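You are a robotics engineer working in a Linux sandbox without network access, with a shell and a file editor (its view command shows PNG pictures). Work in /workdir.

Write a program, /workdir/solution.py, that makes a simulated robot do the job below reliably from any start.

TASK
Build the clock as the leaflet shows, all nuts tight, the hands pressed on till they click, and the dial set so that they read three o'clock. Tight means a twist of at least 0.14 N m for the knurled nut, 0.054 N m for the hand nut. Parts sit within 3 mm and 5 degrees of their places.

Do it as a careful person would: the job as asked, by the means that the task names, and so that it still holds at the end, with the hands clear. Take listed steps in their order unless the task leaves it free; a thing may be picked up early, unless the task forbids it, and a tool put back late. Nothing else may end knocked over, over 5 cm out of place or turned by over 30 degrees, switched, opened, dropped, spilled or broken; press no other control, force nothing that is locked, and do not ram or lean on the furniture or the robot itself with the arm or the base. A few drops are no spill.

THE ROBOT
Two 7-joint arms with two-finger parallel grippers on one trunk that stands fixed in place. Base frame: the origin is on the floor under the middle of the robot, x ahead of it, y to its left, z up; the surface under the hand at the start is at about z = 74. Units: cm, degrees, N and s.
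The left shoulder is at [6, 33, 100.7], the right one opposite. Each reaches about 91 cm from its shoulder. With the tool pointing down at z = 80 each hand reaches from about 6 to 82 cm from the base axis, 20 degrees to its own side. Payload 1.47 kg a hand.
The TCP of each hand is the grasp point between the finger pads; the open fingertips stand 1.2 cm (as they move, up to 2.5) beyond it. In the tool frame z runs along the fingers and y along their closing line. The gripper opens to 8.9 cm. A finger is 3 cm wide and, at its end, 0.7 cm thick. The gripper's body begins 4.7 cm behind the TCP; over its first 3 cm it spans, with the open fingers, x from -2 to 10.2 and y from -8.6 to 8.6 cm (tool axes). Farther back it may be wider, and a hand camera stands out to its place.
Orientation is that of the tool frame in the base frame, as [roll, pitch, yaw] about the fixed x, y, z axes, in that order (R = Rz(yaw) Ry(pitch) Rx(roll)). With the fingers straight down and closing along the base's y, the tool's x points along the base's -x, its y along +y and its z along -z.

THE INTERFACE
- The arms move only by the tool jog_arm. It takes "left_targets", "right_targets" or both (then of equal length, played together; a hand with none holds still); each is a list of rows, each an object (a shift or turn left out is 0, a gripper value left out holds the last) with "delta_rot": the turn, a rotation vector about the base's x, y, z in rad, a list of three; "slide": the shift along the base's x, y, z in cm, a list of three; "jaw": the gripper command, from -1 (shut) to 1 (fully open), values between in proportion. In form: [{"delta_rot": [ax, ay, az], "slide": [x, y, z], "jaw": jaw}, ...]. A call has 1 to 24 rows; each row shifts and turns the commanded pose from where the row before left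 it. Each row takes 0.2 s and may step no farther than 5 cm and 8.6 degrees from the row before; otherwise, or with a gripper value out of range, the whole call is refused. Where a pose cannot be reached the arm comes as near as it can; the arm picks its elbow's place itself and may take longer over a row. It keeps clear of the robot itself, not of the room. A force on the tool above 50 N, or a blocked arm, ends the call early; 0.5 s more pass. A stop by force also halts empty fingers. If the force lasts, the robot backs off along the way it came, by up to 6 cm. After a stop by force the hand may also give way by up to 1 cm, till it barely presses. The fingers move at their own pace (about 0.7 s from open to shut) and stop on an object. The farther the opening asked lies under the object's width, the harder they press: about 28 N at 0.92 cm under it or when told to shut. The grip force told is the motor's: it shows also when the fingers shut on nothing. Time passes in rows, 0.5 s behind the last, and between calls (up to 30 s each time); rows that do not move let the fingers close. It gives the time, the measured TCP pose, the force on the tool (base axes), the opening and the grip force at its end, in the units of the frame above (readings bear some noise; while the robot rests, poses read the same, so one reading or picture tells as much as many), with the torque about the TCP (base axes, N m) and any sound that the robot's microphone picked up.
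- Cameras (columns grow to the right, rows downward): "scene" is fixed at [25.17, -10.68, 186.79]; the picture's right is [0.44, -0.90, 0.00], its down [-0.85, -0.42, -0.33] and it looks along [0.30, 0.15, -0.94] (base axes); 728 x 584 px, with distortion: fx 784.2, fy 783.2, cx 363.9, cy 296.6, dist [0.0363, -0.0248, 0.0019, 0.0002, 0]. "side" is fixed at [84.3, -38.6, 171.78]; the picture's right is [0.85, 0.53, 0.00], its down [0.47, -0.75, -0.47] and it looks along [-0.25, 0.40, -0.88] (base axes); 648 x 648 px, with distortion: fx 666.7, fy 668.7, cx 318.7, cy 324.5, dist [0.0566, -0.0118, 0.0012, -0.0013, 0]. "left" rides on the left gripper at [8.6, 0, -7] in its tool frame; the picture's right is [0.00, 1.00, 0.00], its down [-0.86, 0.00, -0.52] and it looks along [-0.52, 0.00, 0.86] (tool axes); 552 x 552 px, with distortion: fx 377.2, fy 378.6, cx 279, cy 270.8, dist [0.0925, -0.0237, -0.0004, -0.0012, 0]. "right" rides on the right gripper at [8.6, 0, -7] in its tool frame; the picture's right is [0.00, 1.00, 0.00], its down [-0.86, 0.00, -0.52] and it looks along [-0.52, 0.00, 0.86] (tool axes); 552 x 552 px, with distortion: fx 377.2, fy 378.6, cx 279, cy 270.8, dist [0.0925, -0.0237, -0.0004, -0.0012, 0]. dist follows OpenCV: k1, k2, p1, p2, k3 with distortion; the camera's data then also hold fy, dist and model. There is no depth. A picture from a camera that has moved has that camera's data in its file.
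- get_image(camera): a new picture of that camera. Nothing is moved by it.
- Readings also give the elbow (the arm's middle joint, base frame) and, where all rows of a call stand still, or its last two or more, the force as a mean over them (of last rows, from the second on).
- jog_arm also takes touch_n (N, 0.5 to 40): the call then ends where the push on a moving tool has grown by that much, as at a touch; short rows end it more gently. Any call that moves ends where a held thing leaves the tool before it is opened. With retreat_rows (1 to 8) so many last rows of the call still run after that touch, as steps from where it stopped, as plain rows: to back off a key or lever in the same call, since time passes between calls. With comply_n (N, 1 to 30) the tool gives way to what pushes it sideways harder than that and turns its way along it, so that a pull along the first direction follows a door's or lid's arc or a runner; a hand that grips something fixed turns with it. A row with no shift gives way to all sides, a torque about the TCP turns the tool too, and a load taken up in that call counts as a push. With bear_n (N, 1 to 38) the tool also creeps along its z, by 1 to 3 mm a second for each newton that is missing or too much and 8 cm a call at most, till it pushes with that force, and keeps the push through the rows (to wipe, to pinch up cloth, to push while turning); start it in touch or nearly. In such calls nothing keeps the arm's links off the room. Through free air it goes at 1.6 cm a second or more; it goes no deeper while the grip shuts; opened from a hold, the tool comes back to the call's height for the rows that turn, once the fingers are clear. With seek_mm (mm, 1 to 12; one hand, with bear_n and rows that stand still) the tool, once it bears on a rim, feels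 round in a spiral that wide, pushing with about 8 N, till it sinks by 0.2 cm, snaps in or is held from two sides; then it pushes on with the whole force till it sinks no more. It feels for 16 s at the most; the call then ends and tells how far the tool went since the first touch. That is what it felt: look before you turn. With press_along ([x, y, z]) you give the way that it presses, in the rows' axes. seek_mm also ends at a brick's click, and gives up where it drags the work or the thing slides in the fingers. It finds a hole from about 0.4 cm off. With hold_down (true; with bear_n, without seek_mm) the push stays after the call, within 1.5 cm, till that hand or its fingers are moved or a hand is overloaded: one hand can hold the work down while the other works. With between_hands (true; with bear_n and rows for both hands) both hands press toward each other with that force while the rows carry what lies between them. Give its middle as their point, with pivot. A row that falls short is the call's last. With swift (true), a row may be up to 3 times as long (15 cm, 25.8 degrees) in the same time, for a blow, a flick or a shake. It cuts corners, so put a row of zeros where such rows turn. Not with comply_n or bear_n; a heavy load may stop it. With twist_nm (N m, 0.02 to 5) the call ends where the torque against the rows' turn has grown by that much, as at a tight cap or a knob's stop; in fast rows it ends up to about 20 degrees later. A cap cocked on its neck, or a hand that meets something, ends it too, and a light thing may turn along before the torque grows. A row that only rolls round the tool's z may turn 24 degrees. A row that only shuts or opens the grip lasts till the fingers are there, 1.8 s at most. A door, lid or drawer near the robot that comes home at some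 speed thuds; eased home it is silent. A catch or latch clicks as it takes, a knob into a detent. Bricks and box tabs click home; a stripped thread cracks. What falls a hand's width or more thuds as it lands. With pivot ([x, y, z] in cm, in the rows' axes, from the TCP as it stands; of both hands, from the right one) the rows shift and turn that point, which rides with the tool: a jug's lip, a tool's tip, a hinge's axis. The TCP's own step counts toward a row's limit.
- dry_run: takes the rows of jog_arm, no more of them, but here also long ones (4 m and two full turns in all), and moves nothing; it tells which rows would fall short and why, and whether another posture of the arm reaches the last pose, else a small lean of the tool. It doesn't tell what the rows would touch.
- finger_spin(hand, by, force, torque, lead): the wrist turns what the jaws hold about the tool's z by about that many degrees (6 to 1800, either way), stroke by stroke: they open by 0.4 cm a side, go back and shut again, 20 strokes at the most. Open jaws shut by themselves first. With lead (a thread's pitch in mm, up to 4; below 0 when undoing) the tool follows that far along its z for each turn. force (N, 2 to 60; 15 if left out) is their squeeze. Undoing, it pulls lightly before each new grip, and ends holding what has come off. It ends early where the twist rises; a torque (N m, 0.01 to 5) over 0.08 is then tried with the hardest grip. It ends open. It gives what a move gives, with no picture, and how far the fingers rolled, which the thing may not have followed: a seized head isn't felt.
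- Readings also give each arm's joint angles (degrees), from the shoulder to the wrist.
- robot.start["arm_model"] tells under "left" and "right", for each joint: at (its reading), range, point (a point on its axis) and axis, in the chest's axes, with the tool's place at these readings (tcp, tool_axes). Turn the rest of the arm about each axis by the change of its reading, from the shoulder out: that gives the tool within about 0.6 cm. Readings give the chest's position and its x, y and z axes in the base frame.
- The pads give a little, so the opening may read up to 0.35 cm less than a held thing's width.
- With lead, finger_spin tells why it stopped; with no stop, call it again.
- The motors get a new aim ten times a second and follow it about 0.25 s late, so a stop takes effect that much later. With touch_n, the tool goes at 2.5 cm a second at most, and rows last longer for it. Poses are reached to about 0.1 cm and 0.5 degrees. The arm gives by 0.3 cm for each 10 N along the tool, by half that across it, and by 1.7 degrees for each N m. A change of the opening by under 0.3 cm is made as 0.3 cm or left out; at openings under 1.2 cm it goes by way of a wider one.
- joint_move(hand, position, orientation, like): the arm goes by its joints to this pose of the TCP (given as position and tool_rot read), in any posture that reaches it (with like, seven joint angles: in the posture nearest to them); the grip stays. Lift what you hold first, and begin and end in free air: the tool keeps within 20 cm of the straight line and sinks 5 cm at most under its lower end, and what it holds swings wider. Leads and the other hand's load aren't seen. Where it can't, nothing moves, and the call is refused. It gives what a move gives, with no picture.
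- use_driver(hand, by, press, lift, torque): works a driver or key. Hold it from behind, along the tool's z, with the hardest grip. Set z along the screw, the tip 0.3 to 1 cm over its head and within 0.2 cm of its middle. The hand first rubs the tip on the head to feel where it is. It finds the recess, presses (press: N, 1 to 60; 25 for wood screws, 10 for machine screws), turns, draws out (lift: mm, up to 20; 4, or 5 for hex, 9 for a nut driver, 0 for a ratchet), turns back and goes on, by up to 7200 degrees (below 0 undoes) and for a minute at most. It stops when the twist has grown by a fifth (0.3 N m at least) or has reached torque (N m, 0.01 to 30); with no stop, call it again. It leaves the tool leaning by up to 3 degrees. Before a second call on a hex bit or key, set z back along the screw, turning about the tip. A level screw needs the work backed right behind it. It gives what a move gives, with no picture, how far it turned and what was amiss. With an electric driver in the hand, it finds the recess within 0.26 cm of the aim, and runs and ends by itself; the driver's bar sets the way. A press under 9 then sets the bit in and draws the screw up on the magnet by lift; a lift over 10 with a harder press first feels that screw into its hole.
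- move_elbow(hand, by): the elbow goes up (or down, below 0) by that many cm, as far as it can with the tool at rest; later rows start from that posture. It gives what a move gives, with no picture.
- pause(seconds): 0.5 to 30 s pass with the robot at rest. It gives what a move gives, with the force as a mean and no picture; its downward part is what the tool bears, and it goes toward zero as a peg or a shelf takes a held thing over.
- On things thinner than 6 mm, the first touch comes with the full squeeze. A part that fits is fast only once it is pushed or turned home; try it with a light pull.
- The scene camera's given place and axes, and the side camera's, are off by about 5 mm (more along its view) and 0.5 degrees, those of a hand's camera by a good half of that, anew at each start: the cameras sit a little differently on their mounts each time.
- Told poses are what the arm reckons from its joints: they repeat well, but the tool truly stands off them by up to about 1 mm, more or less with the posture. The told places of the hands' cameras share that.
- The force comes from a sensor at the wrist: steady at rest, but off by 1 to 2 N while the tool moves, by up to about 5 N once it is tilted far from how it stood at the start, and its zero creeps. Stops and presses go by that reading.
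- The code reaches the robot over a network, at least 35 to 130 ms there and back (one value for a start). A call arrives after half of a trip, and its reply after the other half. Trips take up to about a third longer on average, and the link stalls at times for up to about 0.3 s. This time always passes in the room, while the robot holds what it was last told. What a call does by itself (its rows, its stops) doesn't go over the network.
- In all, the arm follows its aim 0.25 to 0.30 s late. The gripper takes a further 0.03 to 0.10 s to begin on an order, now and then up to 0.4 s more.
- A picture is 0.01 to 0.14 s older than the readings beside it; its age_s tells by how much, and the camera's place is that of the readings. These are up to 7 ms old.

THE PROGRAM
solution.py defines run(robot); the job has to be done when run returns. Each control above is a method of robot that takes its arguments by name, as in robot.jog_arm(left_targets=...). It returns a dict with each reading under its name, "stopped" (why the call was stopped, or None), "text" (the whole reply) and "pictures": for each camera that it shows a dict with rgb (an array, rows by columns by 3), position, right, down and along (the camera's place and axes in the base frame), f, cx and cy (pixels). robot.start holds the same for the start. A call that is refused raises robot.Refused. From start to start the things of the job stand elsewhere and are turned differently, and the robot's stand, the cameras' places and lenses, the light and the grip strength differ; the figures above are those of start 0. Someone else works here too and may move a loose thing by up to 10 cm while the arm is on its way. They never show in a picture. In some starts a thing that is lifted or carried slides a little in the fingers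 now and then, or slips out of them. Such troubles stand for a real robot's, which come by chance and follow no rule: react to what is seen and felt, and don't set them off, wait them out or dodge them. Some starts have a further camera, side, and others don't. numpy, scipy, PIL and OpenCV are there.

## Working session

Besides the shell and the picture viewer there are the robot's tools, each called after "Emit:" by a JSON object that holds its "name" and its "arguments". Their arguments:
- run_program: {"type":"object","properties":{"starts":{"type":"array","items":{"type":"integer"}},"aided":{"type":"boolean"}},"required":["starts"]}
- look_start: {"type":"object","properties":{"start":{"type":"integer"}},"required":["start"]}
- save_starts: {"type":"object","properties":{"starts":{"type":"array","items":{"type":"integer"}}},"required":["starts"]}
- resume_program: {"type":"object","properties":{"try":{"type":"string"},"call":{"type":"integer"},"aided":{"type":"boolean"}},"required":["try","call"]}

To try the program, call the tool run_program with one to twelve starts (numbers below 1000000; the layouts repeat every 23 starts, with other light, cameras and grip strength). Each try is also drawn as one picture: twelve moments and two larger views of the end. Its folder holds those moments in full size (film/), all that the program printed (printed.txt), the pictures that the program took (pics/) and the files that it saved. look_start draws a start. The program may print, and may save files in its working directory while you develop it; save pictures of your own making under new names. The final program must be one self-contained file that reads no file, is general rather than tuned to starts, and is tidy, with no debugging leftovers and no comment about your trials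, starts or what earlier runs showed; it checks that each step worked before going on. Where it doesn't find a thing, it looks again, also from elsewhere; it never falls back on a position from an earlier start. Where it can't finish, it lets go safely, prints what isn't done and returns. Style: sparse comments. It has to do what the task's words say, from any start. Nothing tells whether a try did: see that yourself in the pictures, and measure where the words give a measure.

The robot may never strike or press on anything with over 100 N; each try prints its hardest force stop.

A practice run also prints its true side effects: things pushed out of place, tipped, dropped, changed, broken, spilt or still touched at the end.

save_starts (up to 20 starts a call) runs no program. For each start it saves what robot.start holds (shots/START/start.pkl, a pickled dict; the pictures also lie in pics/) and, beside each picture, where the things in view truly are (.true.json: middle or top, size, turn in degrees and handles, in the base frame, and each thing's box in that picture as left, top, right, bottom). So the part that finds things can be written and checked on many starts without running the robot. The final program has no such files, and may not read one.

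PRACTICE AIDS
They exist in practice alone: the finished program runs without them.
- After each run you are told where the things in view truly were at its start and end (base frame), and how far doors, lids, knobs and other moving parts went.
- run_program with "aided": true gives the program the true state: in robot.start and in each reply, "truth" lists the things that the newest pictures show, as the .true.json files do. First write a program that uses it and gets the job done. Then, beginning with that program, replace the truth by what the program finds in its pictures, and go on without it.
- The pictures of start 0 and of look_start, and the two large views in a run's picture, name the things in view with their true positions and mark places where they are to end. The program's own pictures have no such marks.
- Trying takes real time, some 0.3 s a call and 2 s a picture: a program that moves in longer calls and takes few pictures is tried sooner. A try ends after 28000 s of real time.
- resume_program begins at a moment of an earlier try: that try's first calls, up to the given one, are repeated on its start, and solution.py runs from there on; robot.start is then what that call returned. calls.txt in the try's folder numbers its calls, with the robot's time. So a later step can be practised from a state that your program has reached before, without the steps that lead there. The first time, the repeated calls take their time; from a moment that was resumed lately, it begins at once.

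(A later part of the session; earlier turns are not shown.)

Emit:
{"name": "run_program", "arguments": {"starts": [57,59,60], "aided": true}}

```text
start 57: the program ran to its end; ended at 134 s after 98 calls; force stops 0; side effects: none; picture: runs/007_start57/film.png
truly, at the start (base frame, cm): clock plinth middle [63.8, -4.0, 79.7], turned 178.0 degrees; spring barrel middle [40.1, 4.6, 76.1], turned 163.0 degrees; centre wheel middle [76.9, 45.4, 76.1], turned -71.0 degrees; copper wheel middle [62.8, 11.6, 75.7], turned -157.0 degrees; escape wheel middle [61.5, 19.7, 77.1], turned -176.0 degrees; clock anchor middle [77.6, 10.4, 76.1], turned -103.0 degrees; front plate middle [61.3, -37.2, 75.7], turned 46.0 degrees; chapter ring middle [73.5, -23.8, 75.5], turned -86.0 degrees; clock bell middle [89.9, 31.8, 74.9], turned -61.0 degrees; knurled nut middle [52.1, 7.9, 74.6], turned -48.0 degrees; knurled nut middle [45.8, -7.3, 74.6], turned -104.0 degrees; hour hand middle [78.5, 30.7, 74.5], turned -165.0 degrees; minute hand middle [40.9, 14.7, 74.5], turned 146.0 degrees; hand nut middle [56.7, -15.1, 74.5], turned 172.0 degrees; knurled nut middle [62.1, -42.7, 74.6], turned -156.0 degrees; plate rest middle [60.2, -26.5, 74.7], turned -72.0 degrees
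truly, at the end (base frame, cm): clock plinth middle [63.8, -4.0, 79.7], turned 178.0 degrees; spring barrel middle [40.1, 4.6, 76.1], turned 163.0 degrees; centre wheel middle [76.9, 45.4, 76.1], turned -71.0 degrees; copper wheel middle [62.8, 11.6, 75.7], turned -157.0 degrees; escape wheel middle [61.5, 19.7, 77.1], turned -176.0 degrees; clock anchor middle [77.6, 10.4, 76.1], turned -103.0 degrees; front plate middle [61.3, -37.2, 75.7], turned 46.0 degrees; chapter ring middle [73.5, -23.8, 75.5], turned -86.0 degrees; clock bell middle [89.9, 31.8, 74.9], turned -61.0 degrees; knurled nut middle [52.1, 7.9, 74.6], turned -48.0 degrees; knurled nut middle [45.8, -7.3, 74.6], turned -104.0 degrees; hour hand middle [78.5, 30.7, 74.5], turned -165.0 degrees; minute hand middle [40.9, 14.7, 74.5], turned 146.0 degrees; hand nut middle [56.7, -15.1, 74.5], turned 172.0 degrees; knurled nut middle [62.1, -42.7, 74.6], turned -156.0 degrees; plate rest middle [60.2, -26.5, 74.7], turned -72.0 degrees
truly, parts that move: casket lid turns from 0 (shut) to 100 (open) degrees: -0 at the start, -0 to -0 on the way, -0 at the end
58.8  24.6  40.7 -47.4] None
jm 4.8s 8.3 [-0.03  0.03 -0.04] [ 44. -31.   0. 149. -32.  43.  64.] [ 41.6 -31.1   2.2 149.7 -30.   42.1  62.9] None
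survey 26.310585737228394 20.3
jm 5.0s 26.2 [-0.03 -0.04 -0.03] [  34.   36.    0.   72.    0.   71. -159.] [  33.6   36.3    0.9   72.2   -0.8   71.5 -158. ] None
jm 2.3s 30.7 [-0.02 -0.01  0.06] [ 37.  56.   0.  38.   0.  86. -76.] [ 36.5  56.7   0.4  37.2  -0.4  86.3 -75.8] None
jm 2.3s 35.0 [-0.06  0.05  0.04] [34. 31.  0. 88. -6. 42. 14.] [33.8 30.6 -0.5 88.  -5.2 41.9 14. ] None
jm 3.5s 40.5 [0.03 0.02 0.07] [ 31.  36.   0.  72.   0.  71. 159.] [ 32.2  36.2  -1.6  72.3   1.   71.5 157.8] None
jm 3.7s 49.0 [-0.01  0.05  0.  ] [ 21.   7.   0. 130.  -0.  10.   0.] [ 16.2   6.8   4.3 129.9  -2.6  10.3   2. ] None
jm 2.6s 54.2 [ 0.04  0.04 -0.03] [ 19.  27.   0.  87.   0.  66. 108.] [ 19.   27.1  -0.3  86.7   0.   66.3 108.3] None
jm 2.6s 59.3 [-0.01  0.01  0.03] [ 14.   1.   0. 138.  -0.   9.   0.] [  9.2   0.6   4.4 137.5   0.7   8.9  -0.6] None
jm 2.6s 64.5 [ 0.01 -0.02  0.  ] [ 12.  20.   0.  98.   0.  63. 108.] [ 13.1  19.7  -1.9  97.7   0.8  62.6 107.7] None
jm 2.6s 69.8 [-0.    0.01  0.04] [ 1. 52.  0. 59. -0. 36.  0.] [ 0.2 51.9  1.  59.2 -0.8 36.1  0.5] None
jm 3.7s 76.8 [-0.01  0.04  0.04] [ -1.  55.   0.  48.   5.  58. 166.] [ -0.4  54.5  -1.4  47.8   5.9  58.2 165.9] None
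jm 3.5s 84.6 [ 0.02 -0.02 -0.04] [  2.  27.   0. 101.  -0.  19.   0.] [  1.1  26.9   0.8 101.   -0.4  19.3   0.1] None
jm 4.0s 91.3 [ 0.03  0.   -0.04] [ -0.  26.   0.  96.   6.  39. 164.] [  2.1  25.6  -2.5  95.8   8.   39.1 162.7] None
jm 4.0s 98.4 [0.05 0.02 0.04] [-25. -24.   0. 132.   0.  73. -25.] [-25.3 -24.3   0.1 131.8   0.1  72.4 -25.3] None
jm 6.0s 104.0 [ 0.   -0.04  0.05] [ 25.  27.   0.  87.   0.  66. 158.] [ 25.1  27.   -0.1  86.8   0.1  66.  158.3] None
jm 2.2s 108.2 [ 0.02 -0.02  0.03] [22. 40.  0. 65.  0. 74. 76.] [22.2 40.8  0.3 64.8 -0.1 74.6 75.7] None
jm 3.2s 113.2 [ 0.04 -0.04 -0.04] [ 29.  50.   0.  49.   0.  81. -37.] [ 28.3  50.    2.   49.3  -1.6  80.8 -36.8] None
jm 3.2s 118.3 [-0.01 -0.04  0.01] [  28.   27.    0.   87.    0.   66. -158.] [  25.8   27.     3.    86.9   -1.6   66.  -157.4] None
jm 3.5s 127.0 [0.03 0.02 0.03] [ -4.  -2.   0. 141.   0.   8.  -0.] [  5.8  -2.  -10.3 140.7  -1.2   8.1   0.9] None
jm 2.9s 131.6 [-0.01 -0.02  0.04] [ -9.  15.   0. 104.   0.  61. 106.] [ -5.9  15.3  -2.9 103.8   0.7  60.7 105.4] None
all 150.4627423286438 134.5 Tue Dec 29 10:21:18 2026 Tue Dec 29 10:23:49 2026

start 59: the program ran to its end; ended at 145 s after 110 calls; force stops 0; side effects: none; picture: runs/007_start59/film.png
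truly, at the start (base frame, cm): clock plinth middle [62.2, -9.2, 79.7], turned -14.0 degrees; spring barrel middle [34.8, 27.8, 76.8], turned -91.0 degrees; centre wheel middle [63.1, 46.4, 76.1], turned 170.0 degrees; copper wheel middle [70.9, 10.0, 75.6], turned 139.0 degrees; escape wheel middle [53.1, 7.0, 76.1], turned -154.0 degrees; clock anchor middle [39.4, 9.2, 74.9], turned -18.0 degrees; front plate middle [58.0, -44.8, 75.4], turned -160.0 degrees; chapter ring middle [66.9, -29.3, 75.5], turned -91.0 degrees; clock bell middle [66.4, 21.1, 74.9], turned 93.0 degrees; knurled nut middle [71.6, 6.7, 74.6], turned 53.0 degrees; knurled nut middle [35.3, -24.7, 74.6], turned 23.0 degrees; hour hand middle [55.6, 41.9, 74.5], turned 99.0 degrees; minute hand middle [61.3, 27.0, 74.5], turned 6.0 degrees; hand nut middle [57.1, -32.3, 74.5], turned 163.0 degrees; knurled nut middle [60.9, -47.3, 74.7], turned -167.0 degrees; plate rest middle [50.1, -28.5, 74.7], turned -90.0 degrees
truly, at the end (base frame, cm): clock plinth middle [62.2, -9.2, 79.7], turned -14.0 degrees; spring barrel middle [34.8, 27.8, 76.8], turned -91.0 degrees; centre wheel middle [63.1, 46.4, 76.1], turned 170.0 degrees; copper wheel middle [70.9, 10.0, 75.6], turned 139.0 degrees; escape wheel middle [53.1, 7.0, 76.1], turned -154.0 degrees; clock anchor middle [39.4, 9.2, 74.9], turned -18.0 degrees; front plate middle [58.0, -44.8, 75.4], turned -160.0 degrees; chapter ring middle [66.9, -29.3, 75.5], turned -91.0 degrees; clock bell middle [66.4, 21.1, 74.9], turned 93.0 degrees; knurled nut middle [71.6, 6.7, 74.6], turned 53.0 degrees; knurled nut middle [35.3, -24.7, 74.6], turned 23.0 degrees; hour hand middle [55.6, 41.9, 74.5], turned 99.0 degrees; minute hand middle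 [61.3, 27.0, 74.5], turned 6.0 degrees; hand nut middle [57.1, -32.3, 74.5], turned 163.0 degrees; knurled nut middle [60.9, -47.3, 74.7], turned -167.0 degrees; ring rest middle [66.9, -29.3, 74.7], turned -77.0 degrees
8.] [ 34.8  35.2   0.5  80.3   9.5  46.5 -27.1] None
jm 1.4s 33.9 [ 0.   -0.   -0.01] [38. 34.  0. 82. -5. 44. 14.] [37.3 34.2  0.6 82.4 -5.8 43.8 14.5] None
jm 3.6s 39.2 [-0.02  0.01  0.01] [ 35.  41.   0.  65.   0.  74. 159.] [ 35.7  40.4  -0.3  65.5   0.2  73.9 158.6] None
jm 2.7s 46.4 [-0.04  0.03  0.02] [  6. -35.   0. 155.  -0.  61. 106.] [  5.  -35.6   1.3 154.8   0.9  60.6 105.3] None
jm 2.6s 51.6 [-0.    0.01 -0.03] [ 20.  20.   0. 111.  -0.  16.   0.] [ 19.1  20.4   0.5 111.   -0.8  15.6   0.9] None
jm 2.8s 56.8 [-0.    0.05 -0.01] [ 18.  49.   0.  51.   0.  80. 108.] [ 18.4  48.3  -1.1  52.3   0.7  79.2 108.2] None
jm 3.0s 63.1 [-0.02 -0.04  0.07] [ 36. -33.   0. 168.  -0.  12.   0.] [ 36.4 -33.3  -1.3 167.7  -2.1  12.7   1.5] None
jm 2.6s 69.3 [ 0.08 -0.01  0.  ] [ 33. -10.   0. 134.  -0.  56. 107.] [ 32.3  -9.7   0.5 133.8   0.   56.1 107.4] None
jm 3.0s 74.8 [ 0.05 -0.05 -0.03] [ 11.   8.   0. 128.  -0.  11.   0.] [  9.5   8.4   1.7 127.9  -0.6  10.6   0.2] None
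jm 2.7s 80.2 [ 0.06 -0.02 -0.06] [  9.  29.   0.  84.  -0.  67. 108.] [ 10.   29.1  -0.9  83.6   0.4  67.5 107.8] None
jm 2.8s 86.3 [0.02 0.   0.06] [-10. -12.   0. 151.  -0.   8.   0.] [ -9.3 -11.6  -0.8 150.9   0.8   7.4  -0.7] None
jm 2.6s 92.5 [0.04 0.06 0.  ] [-12.   7.   0. 114.  -0.  58. 108.] [ -9.6   7.3  -2.9 114.4   0.3  58.2 107.4] None
jm 3.3s 98.5 [ 0.01  0.04 -0.05] [-25. -24.   0. 132.  -0.  73. -25.] [-25.5 -24.2   0.3 131.8   0.2  72.4 -25.4] None
jm 6.0s 104.1 [ 0.01 -0.02  0.06] [ 21.  20.   0.  97.   0.  63. 158.] [ 21.4  19.8  -0.2  97.4   0.2  62.7 158.1] None
jm 2.2s 108.2 [-0.03 -0.04  0.01] [19. 31.  0. 80.  0. 69. 76.] [18.6 31.5 -0.1 79.9  0.2 68.8 75.5] None
jm 3.1s 113.1 [ 0.03  0.03 -0.02] [ 26.  38.   0.  69.   0.  73. -37.] [ 25.7  38.2   0.1  69.1  -0.1  72.7 -37. ] None
jm 2.9s 118.3 [ 0.03 -0.    0.01] [  25.   20.    0.   97.    0.   63. -158.] [  24.    20.     0.6   97.2    0.    62.8 -158.3] None
jm 3.7s 126.6 [ 0.01 -0.04  0.  ] [-13.  -6.   0. 145.   0.   8.  -0.] [-12.   -5.9  -0.8 144.9   0.8   8.1  -1. ] None
jm 3.0s 131.5 [ 0.01 -0.01  0.04] [-17.  11.   0. 109.   0.  59. 106.] [-13.5  11.7  -4.  108.6   1.   60.  105. ] None
jm 3.0s 136.5 [-0.01 -0.   -0.01] [-15.   0.   0. 138.   0.   9.  -0.] [-21.1   0.1   6.6 138.3   1.3   8.6  -1.3] None
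jm 2.5s 142.4 [ 0.01 -0.01  0.05] [-17.  19.   0.  99.   0.  62. 108.] [-13.7  19.1  -3.2  98.5   1.1  62.5 107.2] None
all 163.69925618171692 145.0 Tue Dec 29 10:21:18 2026 Tue Dec 29 10:24:01 2026

start 60: the program ran to its end; ended at 119 s after 86 calls; force stops 0; side effects: none; picture: runs/007_start60/film.png
truly, at the start (base frame, cm): clock plinth middle [55.8, -0.9, 79.7], turned -107.0 degrees; spring barrel middle [83.5, 30.2, 76.1], turned 16.0 degrees; centre wheel middle [69.3, 18.0, 76.1], turned -161.0 degrees; copper wheel middle [29.3, 11.5, 76.1], turned -178.0 degrees; escape wheel middle [40.2, 8.3, 76.1], turned 110.0 degrees; clock anchor middle [76.6, 31.5, 75.1], turned -164.0 degrees; front plate middle [38.1, -35.3, 75.7], turned 170.0 degrees; chapter ring middle [62.7, -29.9, 75.5], turned -103.0 degrees; clock bell middle [69.7, 41.5, 74.9], turned 129.0 degrees; knurled nut middle [71.0, 29.3, 74.6], turned -123.0 degrees; knurled nut middle [68.5, -19.4, 74.6], turned -164.0 degrees; hour hand middle [70.6, 11.9, 74.5], turned -82.0 degrees; minute hand middle [75.2, 34.0, 74.5], turned 101.0 degrees; hand nut middle [71.1, -4.9, 74.5], turned 105.0 degrees; knurled nut middle [43.1, -42.5, 74.6], turned -45.0 degrees; wheel board middle [56.1, 31.0, 75.2], turned -90.0 degrees
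truly, at the end (base frame, cm): clock plinth middle [55.8, -0.9, 79.7], turned -107.0 degrees; spring barrel middle [83.5, 30.2, 76.1], turned 16.0 degrees; centre wheel middle [69.3, 18.0, 76.1], turned -161.0 degrees; copper wheel middle [29.3, 11.5, 76.1], turned -178.0 degrees; escape wheel middle [40.2, 8.3, 76.1], turned 110.0 degrees; clock anchor middle [76.6, 31.5, 75.1], turned -164.0 degrees; front plate middle [38.1, -35.3, 75.7], turned 170.0 degrees; chapter ring middle [62.7, -29.9, 75.5], turned -103.0 degrees; clock bell middle [69.7, 41.5, 74.9], turned 129.0 degrees; knurled nut middle [71.0, 29.3, 74.6], turned -123.0 degrees; knurled nut middle [68.5, -19.4, 74.6], turned -164.0 degrees; hour hand middle [70.6, 11.9, 74.5], turned -82.0 degrees; minute hand middle [75.2, 34.0, 74.5], turned 101.0 degrees; hand nut middle [71.1, -4.9, 74.5], turned 105.0 degrees; knurled nut middle [43.1, -42.5, 74.6], turned -45.0 degrees; plate rest middle [47.1, -28.7, 74.7], turned -113.0 degrees
truly, parts that move: casket lid turns from 0 (shut) to 100 (open) degrees: -0 at the start, -0 to -0 on the way, -0 at the end
jm 3.3s 3.1 [-0.04  0.   -0.03] [-32. -44.   0. 159.  25.  41. -47.] [-31.6 -44.1  -0.5 159.   24.6  40.5 -47.5] None
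jm 4.8s 8.2 [-0.    0.04 -0.04] [ 44. -31.   0. 149. -32.  43.  64.] [ 41.9 -31.    2.  149.6 -30.3  42.3  63.1] None
survey 27.443970918655396 20.7
jm 5.2s 26.6 [-0.05 -0.    0.04] [  36.   18.    0.   99.    0.   62. -158.] [  34.7   18.3    1.5   99.6   -0.6   62.1 -157.6] None
jm 2.3s 30.9 [-0.   -0.01  0.  ] [ 39.  30.   0.  83.   0.  68. -76.] [ 39.2  29.8  -0.6  82.4   0.3  67.9 -75.7] None
jm 2.9s 35.8 [0.03 0.03 0.03] [31. 36.  0. 73.  0. 71. 37.] [31.2 36.1  0.3 72.5 -0.2 71.4 37.3] None
jm 3.2s 41.0 [-0.    0.02  0.05] [ 33.  18.   0.  99.   0.  62. 158.] [ 33.4  18.2  -0.9  99.7   0.1  61.9 158.1] None
jm 3.4s 49.5 [0.02 0.01 0.01] [  1.  23.   0. 106.  -0.  17.   0.] [ -0.4  23.5   1.7 106.1  -1.7  17.7   1.3] None
jm 2.8s 54.8 [0.02 0.02 0.05] [ -0.  59.   0.  33.   0.  88. 108.] [  0.5  59.   -2.9  33.2   2.5  87.7 107.7] None
jm 3.7s 61.7 [-0.01 -0.05  0.01] [ -8.  13.   0. 122.  -0.  12.   0.] [ -8.   12.7   0.4 121.9  -1.2  12.4   1. ] None
jm 2.8s 67.1 [ 0.06 -0.01  0.02] [ -9.  35.   0.  74.   0.  71. 108.] [ -8.2  35.1  -1.7  74.1   1.3  70.8 107.6] None
jm 3.4s 74.0 [ 0.05 -0.03  0.02] [ 18.  19.   0. 113.  -0.  15.   0.] [ 17.4  19.    0.6 112.9  -0.7  15.2   0.7] None
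jm 2.7s 79.7 [0.03 0.01 0.03] [ 16.  46.   0.  57.   0.  78. 108.] [ 17.6  45.6  -2.3  56.7   1.9  77.7 107.6] None
jm 4.2s 87.4 [-0.02  0.01  0.01] [-25. -24.   0. 132.  -0.  73. -25.] [-25.4 -24.3   0.4 131.8  -0.1  72.5 -25. ] None
jm 5.9s 93.0 [0.06 0.02 0.04] [ 31.  16.   0. 102.   0.  61. 158.] [ 31.1  16.4  -0.1 102.3   0.2  61.1 158.2] None
jm 2.3s 97.1 [-0.01 -0.01 -0.06] [28. 27.  0. 86.  0. 66. 75.] [27.5 27.6  1.  86.  -0.7 66.6 76. ] None
jm 3.4s 101.8 [0.02 0.02 0.  ] [ 36.  34.   0.  76.   0.  70. -37.] [ 35.   33.8   0.9  76.2  -0.5  70.1 -36.9] None
jm 2.7s 106.9 [-0.06 -0.04  0.04] [  35.   16.    0.  102.    0.   61. -158.] [  29.6   16.5    5.5  102.2   -1.6   61.4 -157.3] None
jm 5.8s 117.3 [ 0.03  0.07 -0.01] [-12. -30.   0. 151.   0.  59. 102.] [-12.4 -29.8   0.8 150.9   0.6  58.7 101.9] None
all 136.524729013443 119.4 Tue Dec 29 10:21:18 2026 Tue Dec 29 10:23:35 2026
```

```bash
cd /workdir; ls runs; for d in $(ls -d runs/* | tail -3); do grep -v '^jm' $d/printed.txt; done
```

```text
003_start13
004_start29
005_start20
006_start20
007_start57
007_start59
007_start60
survey 26.310585737228394 20.3
all 150.4627423286438 134.5 Tue Dec 29 10:21:18 2026 Tue Dec 29 10:23:49 2026
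survey 25.27804446220398 19.4
all 163.69925618171692 145.0 Tue Dec 29 10:21:18 2026 Tue Dec 29 10:24:01 2026
survey 27.443970918655396 20.7
all 136.524729013443 119.4 Tue Dec 29 10:21:18 2026 Tue Dec 29 10:23:35 2026
```

```bash
cd /workdir; ls; ls dev runs; cat solution.py
```

```text
dev
pics
runs
shots
solution.py
start0
view
dev:
__pycache__
cal20r.pkl
cam.py
eng0.py
kin.py
leaf.py
lib0.py
m1.py
m2.py
m3.py
m4.py
sheet.py
truth.py
x1.py

runs:
003_start13
004_start29
005_start20
006_start20
007_start57
007_start59
007_start60
import sys; sys.path.insert(0,'/workdir/dev')
from lib0 import *
def run(robot):
    t0=time.time()
    L,R,st=setup(robot); T=robot.start['truth']
    Rs=tool(0,31); off=Rs@[8.6,0,-7]
    R.jm(np.array([42,-48,110])-off,Rs); L.jm(np.array([42,10,110])-off,Rs)
    for d in (None,[0,19,0],[0,19,0],[28,0,0],[0,-19,0],[0,-19,0]):
        if d:
            n=int(np.linalg.norm(d)/4.9)+1; rows=[{'slide':list(np.array(d)/n)}]*n
            st['r']=robot.jog_arm(left_targets=rows,right_targets=rows)
        L.pic(tag='survey'); R.pic(tag='survey')
    print('survey',time.time()-t0,st['r']['t'])
    def view(a,P,yaw,pitch,dist,tag):
        Rt=tool(yaw,pitch); d=Rt@np.array([-0.56,0,0.83]); p=np.array(P)-d*dist-Rt@[8.6,0,-7]
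        hi=p.copy(); hi[2]=max(p[2],93)
        if a.ik(p,Rt) is None or a.ik(hi,Rt) is None: return False
        if a.p[2]<92: a.go([*a.p[:2],93],step=4.8)
        if not a.jm(hi,Rt): return False
        if p[2]<93: a.go(p,Rt)
        a.pic(tag=tag); return True
    pl=[t for t in T if t['name']=='clock plinth'][0]['centre']
    for a,sg in ((L,1),(R,-1)):
        az=np.degrees(np.arctan2(pl[1]-33*sg,pl[0]-6))
        for yaw in (-160,-80,40,160): view(a,[pl[0],pl[1],78],az+yaw,0,24,'cal') or view(a,[pl[0],pl[1],78],az+yaw/4,20,24,'cal')
        a.jaw(2); a.pic(tag='cal2'); a.jaw(8.9)
        for t in T:
            c=t['centre']
            if c[1]*sg>0 and t['name'] not in('clock plinth','wheel board','plate rest','ring rest','chapter ring') and (t['tilt']>0 or t['name'] in('clock bell','hour hand') or t['foot_top_z'][0]>74.5):
                az=np.degrees(np.arctan2(c[1]-33*sg,c[0]-6)); dist=23 if t['size'][0]>10 else 19
                view(a,c,az,33,dist,t['name']) or view(a,c,az,50,dist,t['name'])
                view(a,c,az+sg*110,0,dist,t['name']) or view(a,c,az+sg*170,-20,dist+2,t['name']) or view(a,c,az-sg*20,50,dist+3,t['name'])
        a.go([*a.p[:2],max(a.p[2],95)],step=4.8)
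        if sg==1: a.jm([38,48,102],tool(0))
    print('all',time.time()-t0,st['r']['t'],time.ctime(t0),time.ctime())
    dump(st)
```

```bash
cd /workdir; cat dev/lib0.py; cat dev/cam.py dev/truth.py dev/sheet.py
```

```text
import numpy as np, time, json
from scipy.spatial.transform import Rotation as Rot
np.set_printoptions(precision=2,suppress=True,linewidth=160)
def rod(a,t):
    K=np.array([[0,-a[2],a[1]],[a[2],0,-a[0]],[-a[1],a[0],0]])
    return np.eye(3)+np.sin(t)*K+(1-np.cos(t))*K@K
def Rz(d): return rod([0,0,1],np.radians(d))
def Ry(d): return rod([0,1,0],np.radians(d))
def Rx(d): return rod([1,0,0],np.radians(d))
DOWN=np.diag([1.,-1,-1])
def tool(yaw,pitch=0):
    """camera side toward azimuth yaw; pitch>0 lifts the camera"""
    return Rz(yaw)@Ry(-pitch)@DOWN
class Arm:
    def __init__(s,robot,h,st):
        s.robot=robot; s.h=h; s.st=st; start=st['model']
        m=start['arm_model'][h]; A=np.array(start['chest axes']).T; o=np.array(start['chest position'])
        s.at=np.radians(m['at']); s.lim=np.radians(m['range']); s.pt=np.array(m['point'])@A.T+o
        ax=np.array(m['axis'])@A.T; s.ax=ax/np.linalg.norm(ax,axis=1)[:,None]
        s.tcp=A@np.array(m['tcp'])+o; s.R0=A@np.array(m['tool_axes']).T
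        s.sg=1 if h=='left' else -1
    def fk(s,q):
        R=np.eye(3); t=np.zeros(3); P=[];Ax=[]
        for i in range(7):
            P.append(R@s.pt[i]+t); Ax.append(R@s.ax[i])
            Ri=rod(s.ax[i],q[i]-s.at[i]); t=R@(s.pt[i]-Ri@s.pt[i])+t; R=R@Ri
        return R@s.tcp+t,R@s.R0,np.array(P),np.array(Ax)
    def ik(s,p,R):
        az=np.arctan2(p[1]-s.pt[0][1],p[0]-s.pt[0][0])
        q=np.array([-s.sg*az,0.4,0,1.5,0,1.2,0])
        Rq=s.fk(q)[1]; x=Rq.T@R[:,0]; q[6]=-np.arctan2(x[1],x[0])
        if np.trace(s.fk(q)[1].T@R)<np.trace(s.fk(q*[1,1,1,1,1,1,-1])[1].T@R): q[6]*=-1
        for it in range(60):
            pp,Rq,P,A=s.fk(q)
            e=np.r_[(p-pp)/30,Rot.from_matrix(R@Rq.T).as_rotvec()]
            if np.abs(e).max()<1e-4: break
            J=np.vstack([np.cross(A,pp-P).T/30,A.T]); J[:,2]=0
            d=J.T@np.linalg.solve(J@J.T+1e-4*np.eye(6),e); q=q+d*min(1,0.4/np.abs(d).max())
        else: return None
        q=(q+np.pi)%(2*np.pi)-np.pi
        if (q<s.lim[:,0]+0.05).any() or (q>s.lim[:,1]-0.05).any() or q[3]<0.5: return None
        return np.degrees(q)
    @property
    def r(s): return s.st['r']
    def g(s,k): return np.array(s.r[s.h+'_'+k])
    @property
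    def p(s): return s.g('position')
    @property
    def R(s): return Rot.from_euler('xyz',s.g('tool_rot'),degrees=True).as_matrix()
    def jog(s,rows,**k):
        for i in range(0,len(rows),24):
            s.st['r']=s.robot.jog_arm(**{s.h+'_targets':rows[i:i+24]},**k)
            if s.r['stopped']: print('STOP',s.r['stopped']); break
        return s.r
    def go(s,p,R=None,jaw=None,step=3.5,still=0,**k):
        R=s.R if R is None else R
        d=np.array(p)-s.p; w=Rot.from_matrix(R@s.R.T).as_rotvec()
        n=int(max(np.linalg.norm(d)/step,np.degrees(np.linalg.norm(w))/7.5))+1
        row={'slide':list(d/n),'delta_rot':list(w/n)}
        if jaw is not None: row['jaw']=jaw
        return s.jog([row]*n+[{}]*still,**k)
    def jm(s,p,R):
        q=s.ik(np.array(p,float),R)
        if q is None: print('no ik',p); return False
        t=time.time()
        try: s.st['r']=s.robot.joint_move(hand=s.h,position=list(map(float,p)),orientation=list(Rot.from_matrix(R).as_euler('xyz',degrees=True)),like=list(q))
        except s.robot.Refused as e: print('refused',e); return False
        print('jm %.1fs'%(time.time()-t),s.r['t'],s.p-p,q.round(),s.g('joint angles'),s.r['stopped'])
        return True
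    def jaw(s,w): return s.jog([{'jaw':float(np.clip(w/8.9*2-1,-1,1))}])
    def pic(s,cam=None,tag=''):
        r=s.robot.get_image(camera=cam or s.h)
        s.st['log'].append(dict(tag=tag,cam=cam or s.h,pic=r['pictures'][cam or s.h],r={k:v for k,v in s.r.items() if k not in('pictures','text','truth','arm_model')},truth=r.get('truth')))
        return r
def setup(robot):
    import pickle
    st={'r':robot.start,'model':robot.start if 'arm_model' in robot.start else pickle.load(open('/workdir/shots/0/start.pkl','rb')),'log':[]}
    return Arm(robot,'left',st),Arm(robot,'right',st),st
def dump(st):
    import pickle; pickle.dump(st['log'],open('log.pkl','wb'))
import numpy as np, cv2, json
class Cam:
    def __init__(s,p):
        s.o=np.array(p['position'],float); R=np.array([p['right'],p['down'],p['along']],float)
        u,_,vt=np.linalg.svd(R); s.R=u@vt
        s.K=np.array([[p['f'],0,p['cx']],[0,p.get('fy',p['f']),p['cy']],[0,0,1]],float)
        s.d=np.array(p.get('dist',[0]*5),float); s.rgb=p.get('rgb')
    def proj(s,P):
        P=np.asarray(P,float); q=(P-s.o)@s.R.T
        x=q[...,0]/q[...,2]; y=q[...,1]/q[...,2]; r=x*x+y*y; k1,k2,p1,p2,k3=s.d
        g=1+r*(k1+r*(k2+r*k3))
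        return np.stack([s.K[0,0]*(x*g+2*p1*x*y+p2*(r+2*x*x))+s.K[0,2], s.K[1,1]*(y*g+p1*(r+2*y*y)+2*p2*x*y)+s.K[1,2]],-1)
    def ray(s,uv):
        uv=np.asarray(uv,float); n=cv2.undistortPoints(uv.reshape(-1,1,2),s.K,s.d).reshape(uv.shape)
        d=np.concatenate([n,np.ones(n.shape[:-1]+(1,))],-1)@s.R
        return d/np.linalg.norm(d,axis=-1,keepdims=True)
    def on(s,uv,z):
        d=s.ray(uv); return s.o+d*((z-s.o[2])/d[...,2])[...,None]
def load(path):
    p=json.load(open(path+'.json')); p['rgb']=cv2.imread(path+'.png')[...,::-1].copy(); return Cam(p)
def tri(cams,uvs):
    A=np.zeros((3,3)); b=np.zeros(3)
    for c,uv in zip(cams,uvs):
        d=c.ray(uv); M=np.eye(3)-np.outer(d,d); A+=M; b+=M@c.o
    return np.linalg.solve(A,b)
import json,glob,pickle
def truth(s):
    out=[]
    for f in sorted(glob.glob(f'/workdir/shots/{s}/pics/*.true.json')):
        for t in json.load(open(f))['things']:
            if not any(o['name']==t['name'] and o['centre']==t['centre'] for o in out): out.append(t)
    return out
def start(s): return pickle.load(open(f'/workdir/shots/{s}/start.pkl','rb'))
import pickle,cv2,numpy as np
from cam import Cam
def sheet(ims,cols,path):
    h=max(i.shape[0] for i in ims); w=max(i.shape[1] for i in ims)
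    o=np.zeros((h*((len(ims)+cols-1)//cols),w*cols,3),np.uint8)
    for k,i in enumerate(ims): o[k//cols*h:k//cols*h+i.shape[0],k%cols*w:k%cols*w+i.shape[1]]=i
    cv2.imwrite(path,o[...,::-1])
def crop(rgb,c,r,S,label=None):
    k=S/(2*r); M=np.array([[k,0,S/2-k*c[0]],[0,k,S/2-k*c[1]]]); im=cv2.warpAffine(np.ascontiguousarray(rgb),M,(S,S),flags=cv2.INTER_CUBIC)
    if label is not None: cv2.putText(im,str(label),(3,15),0,0.5,(255,255,0),1)
    return im
```

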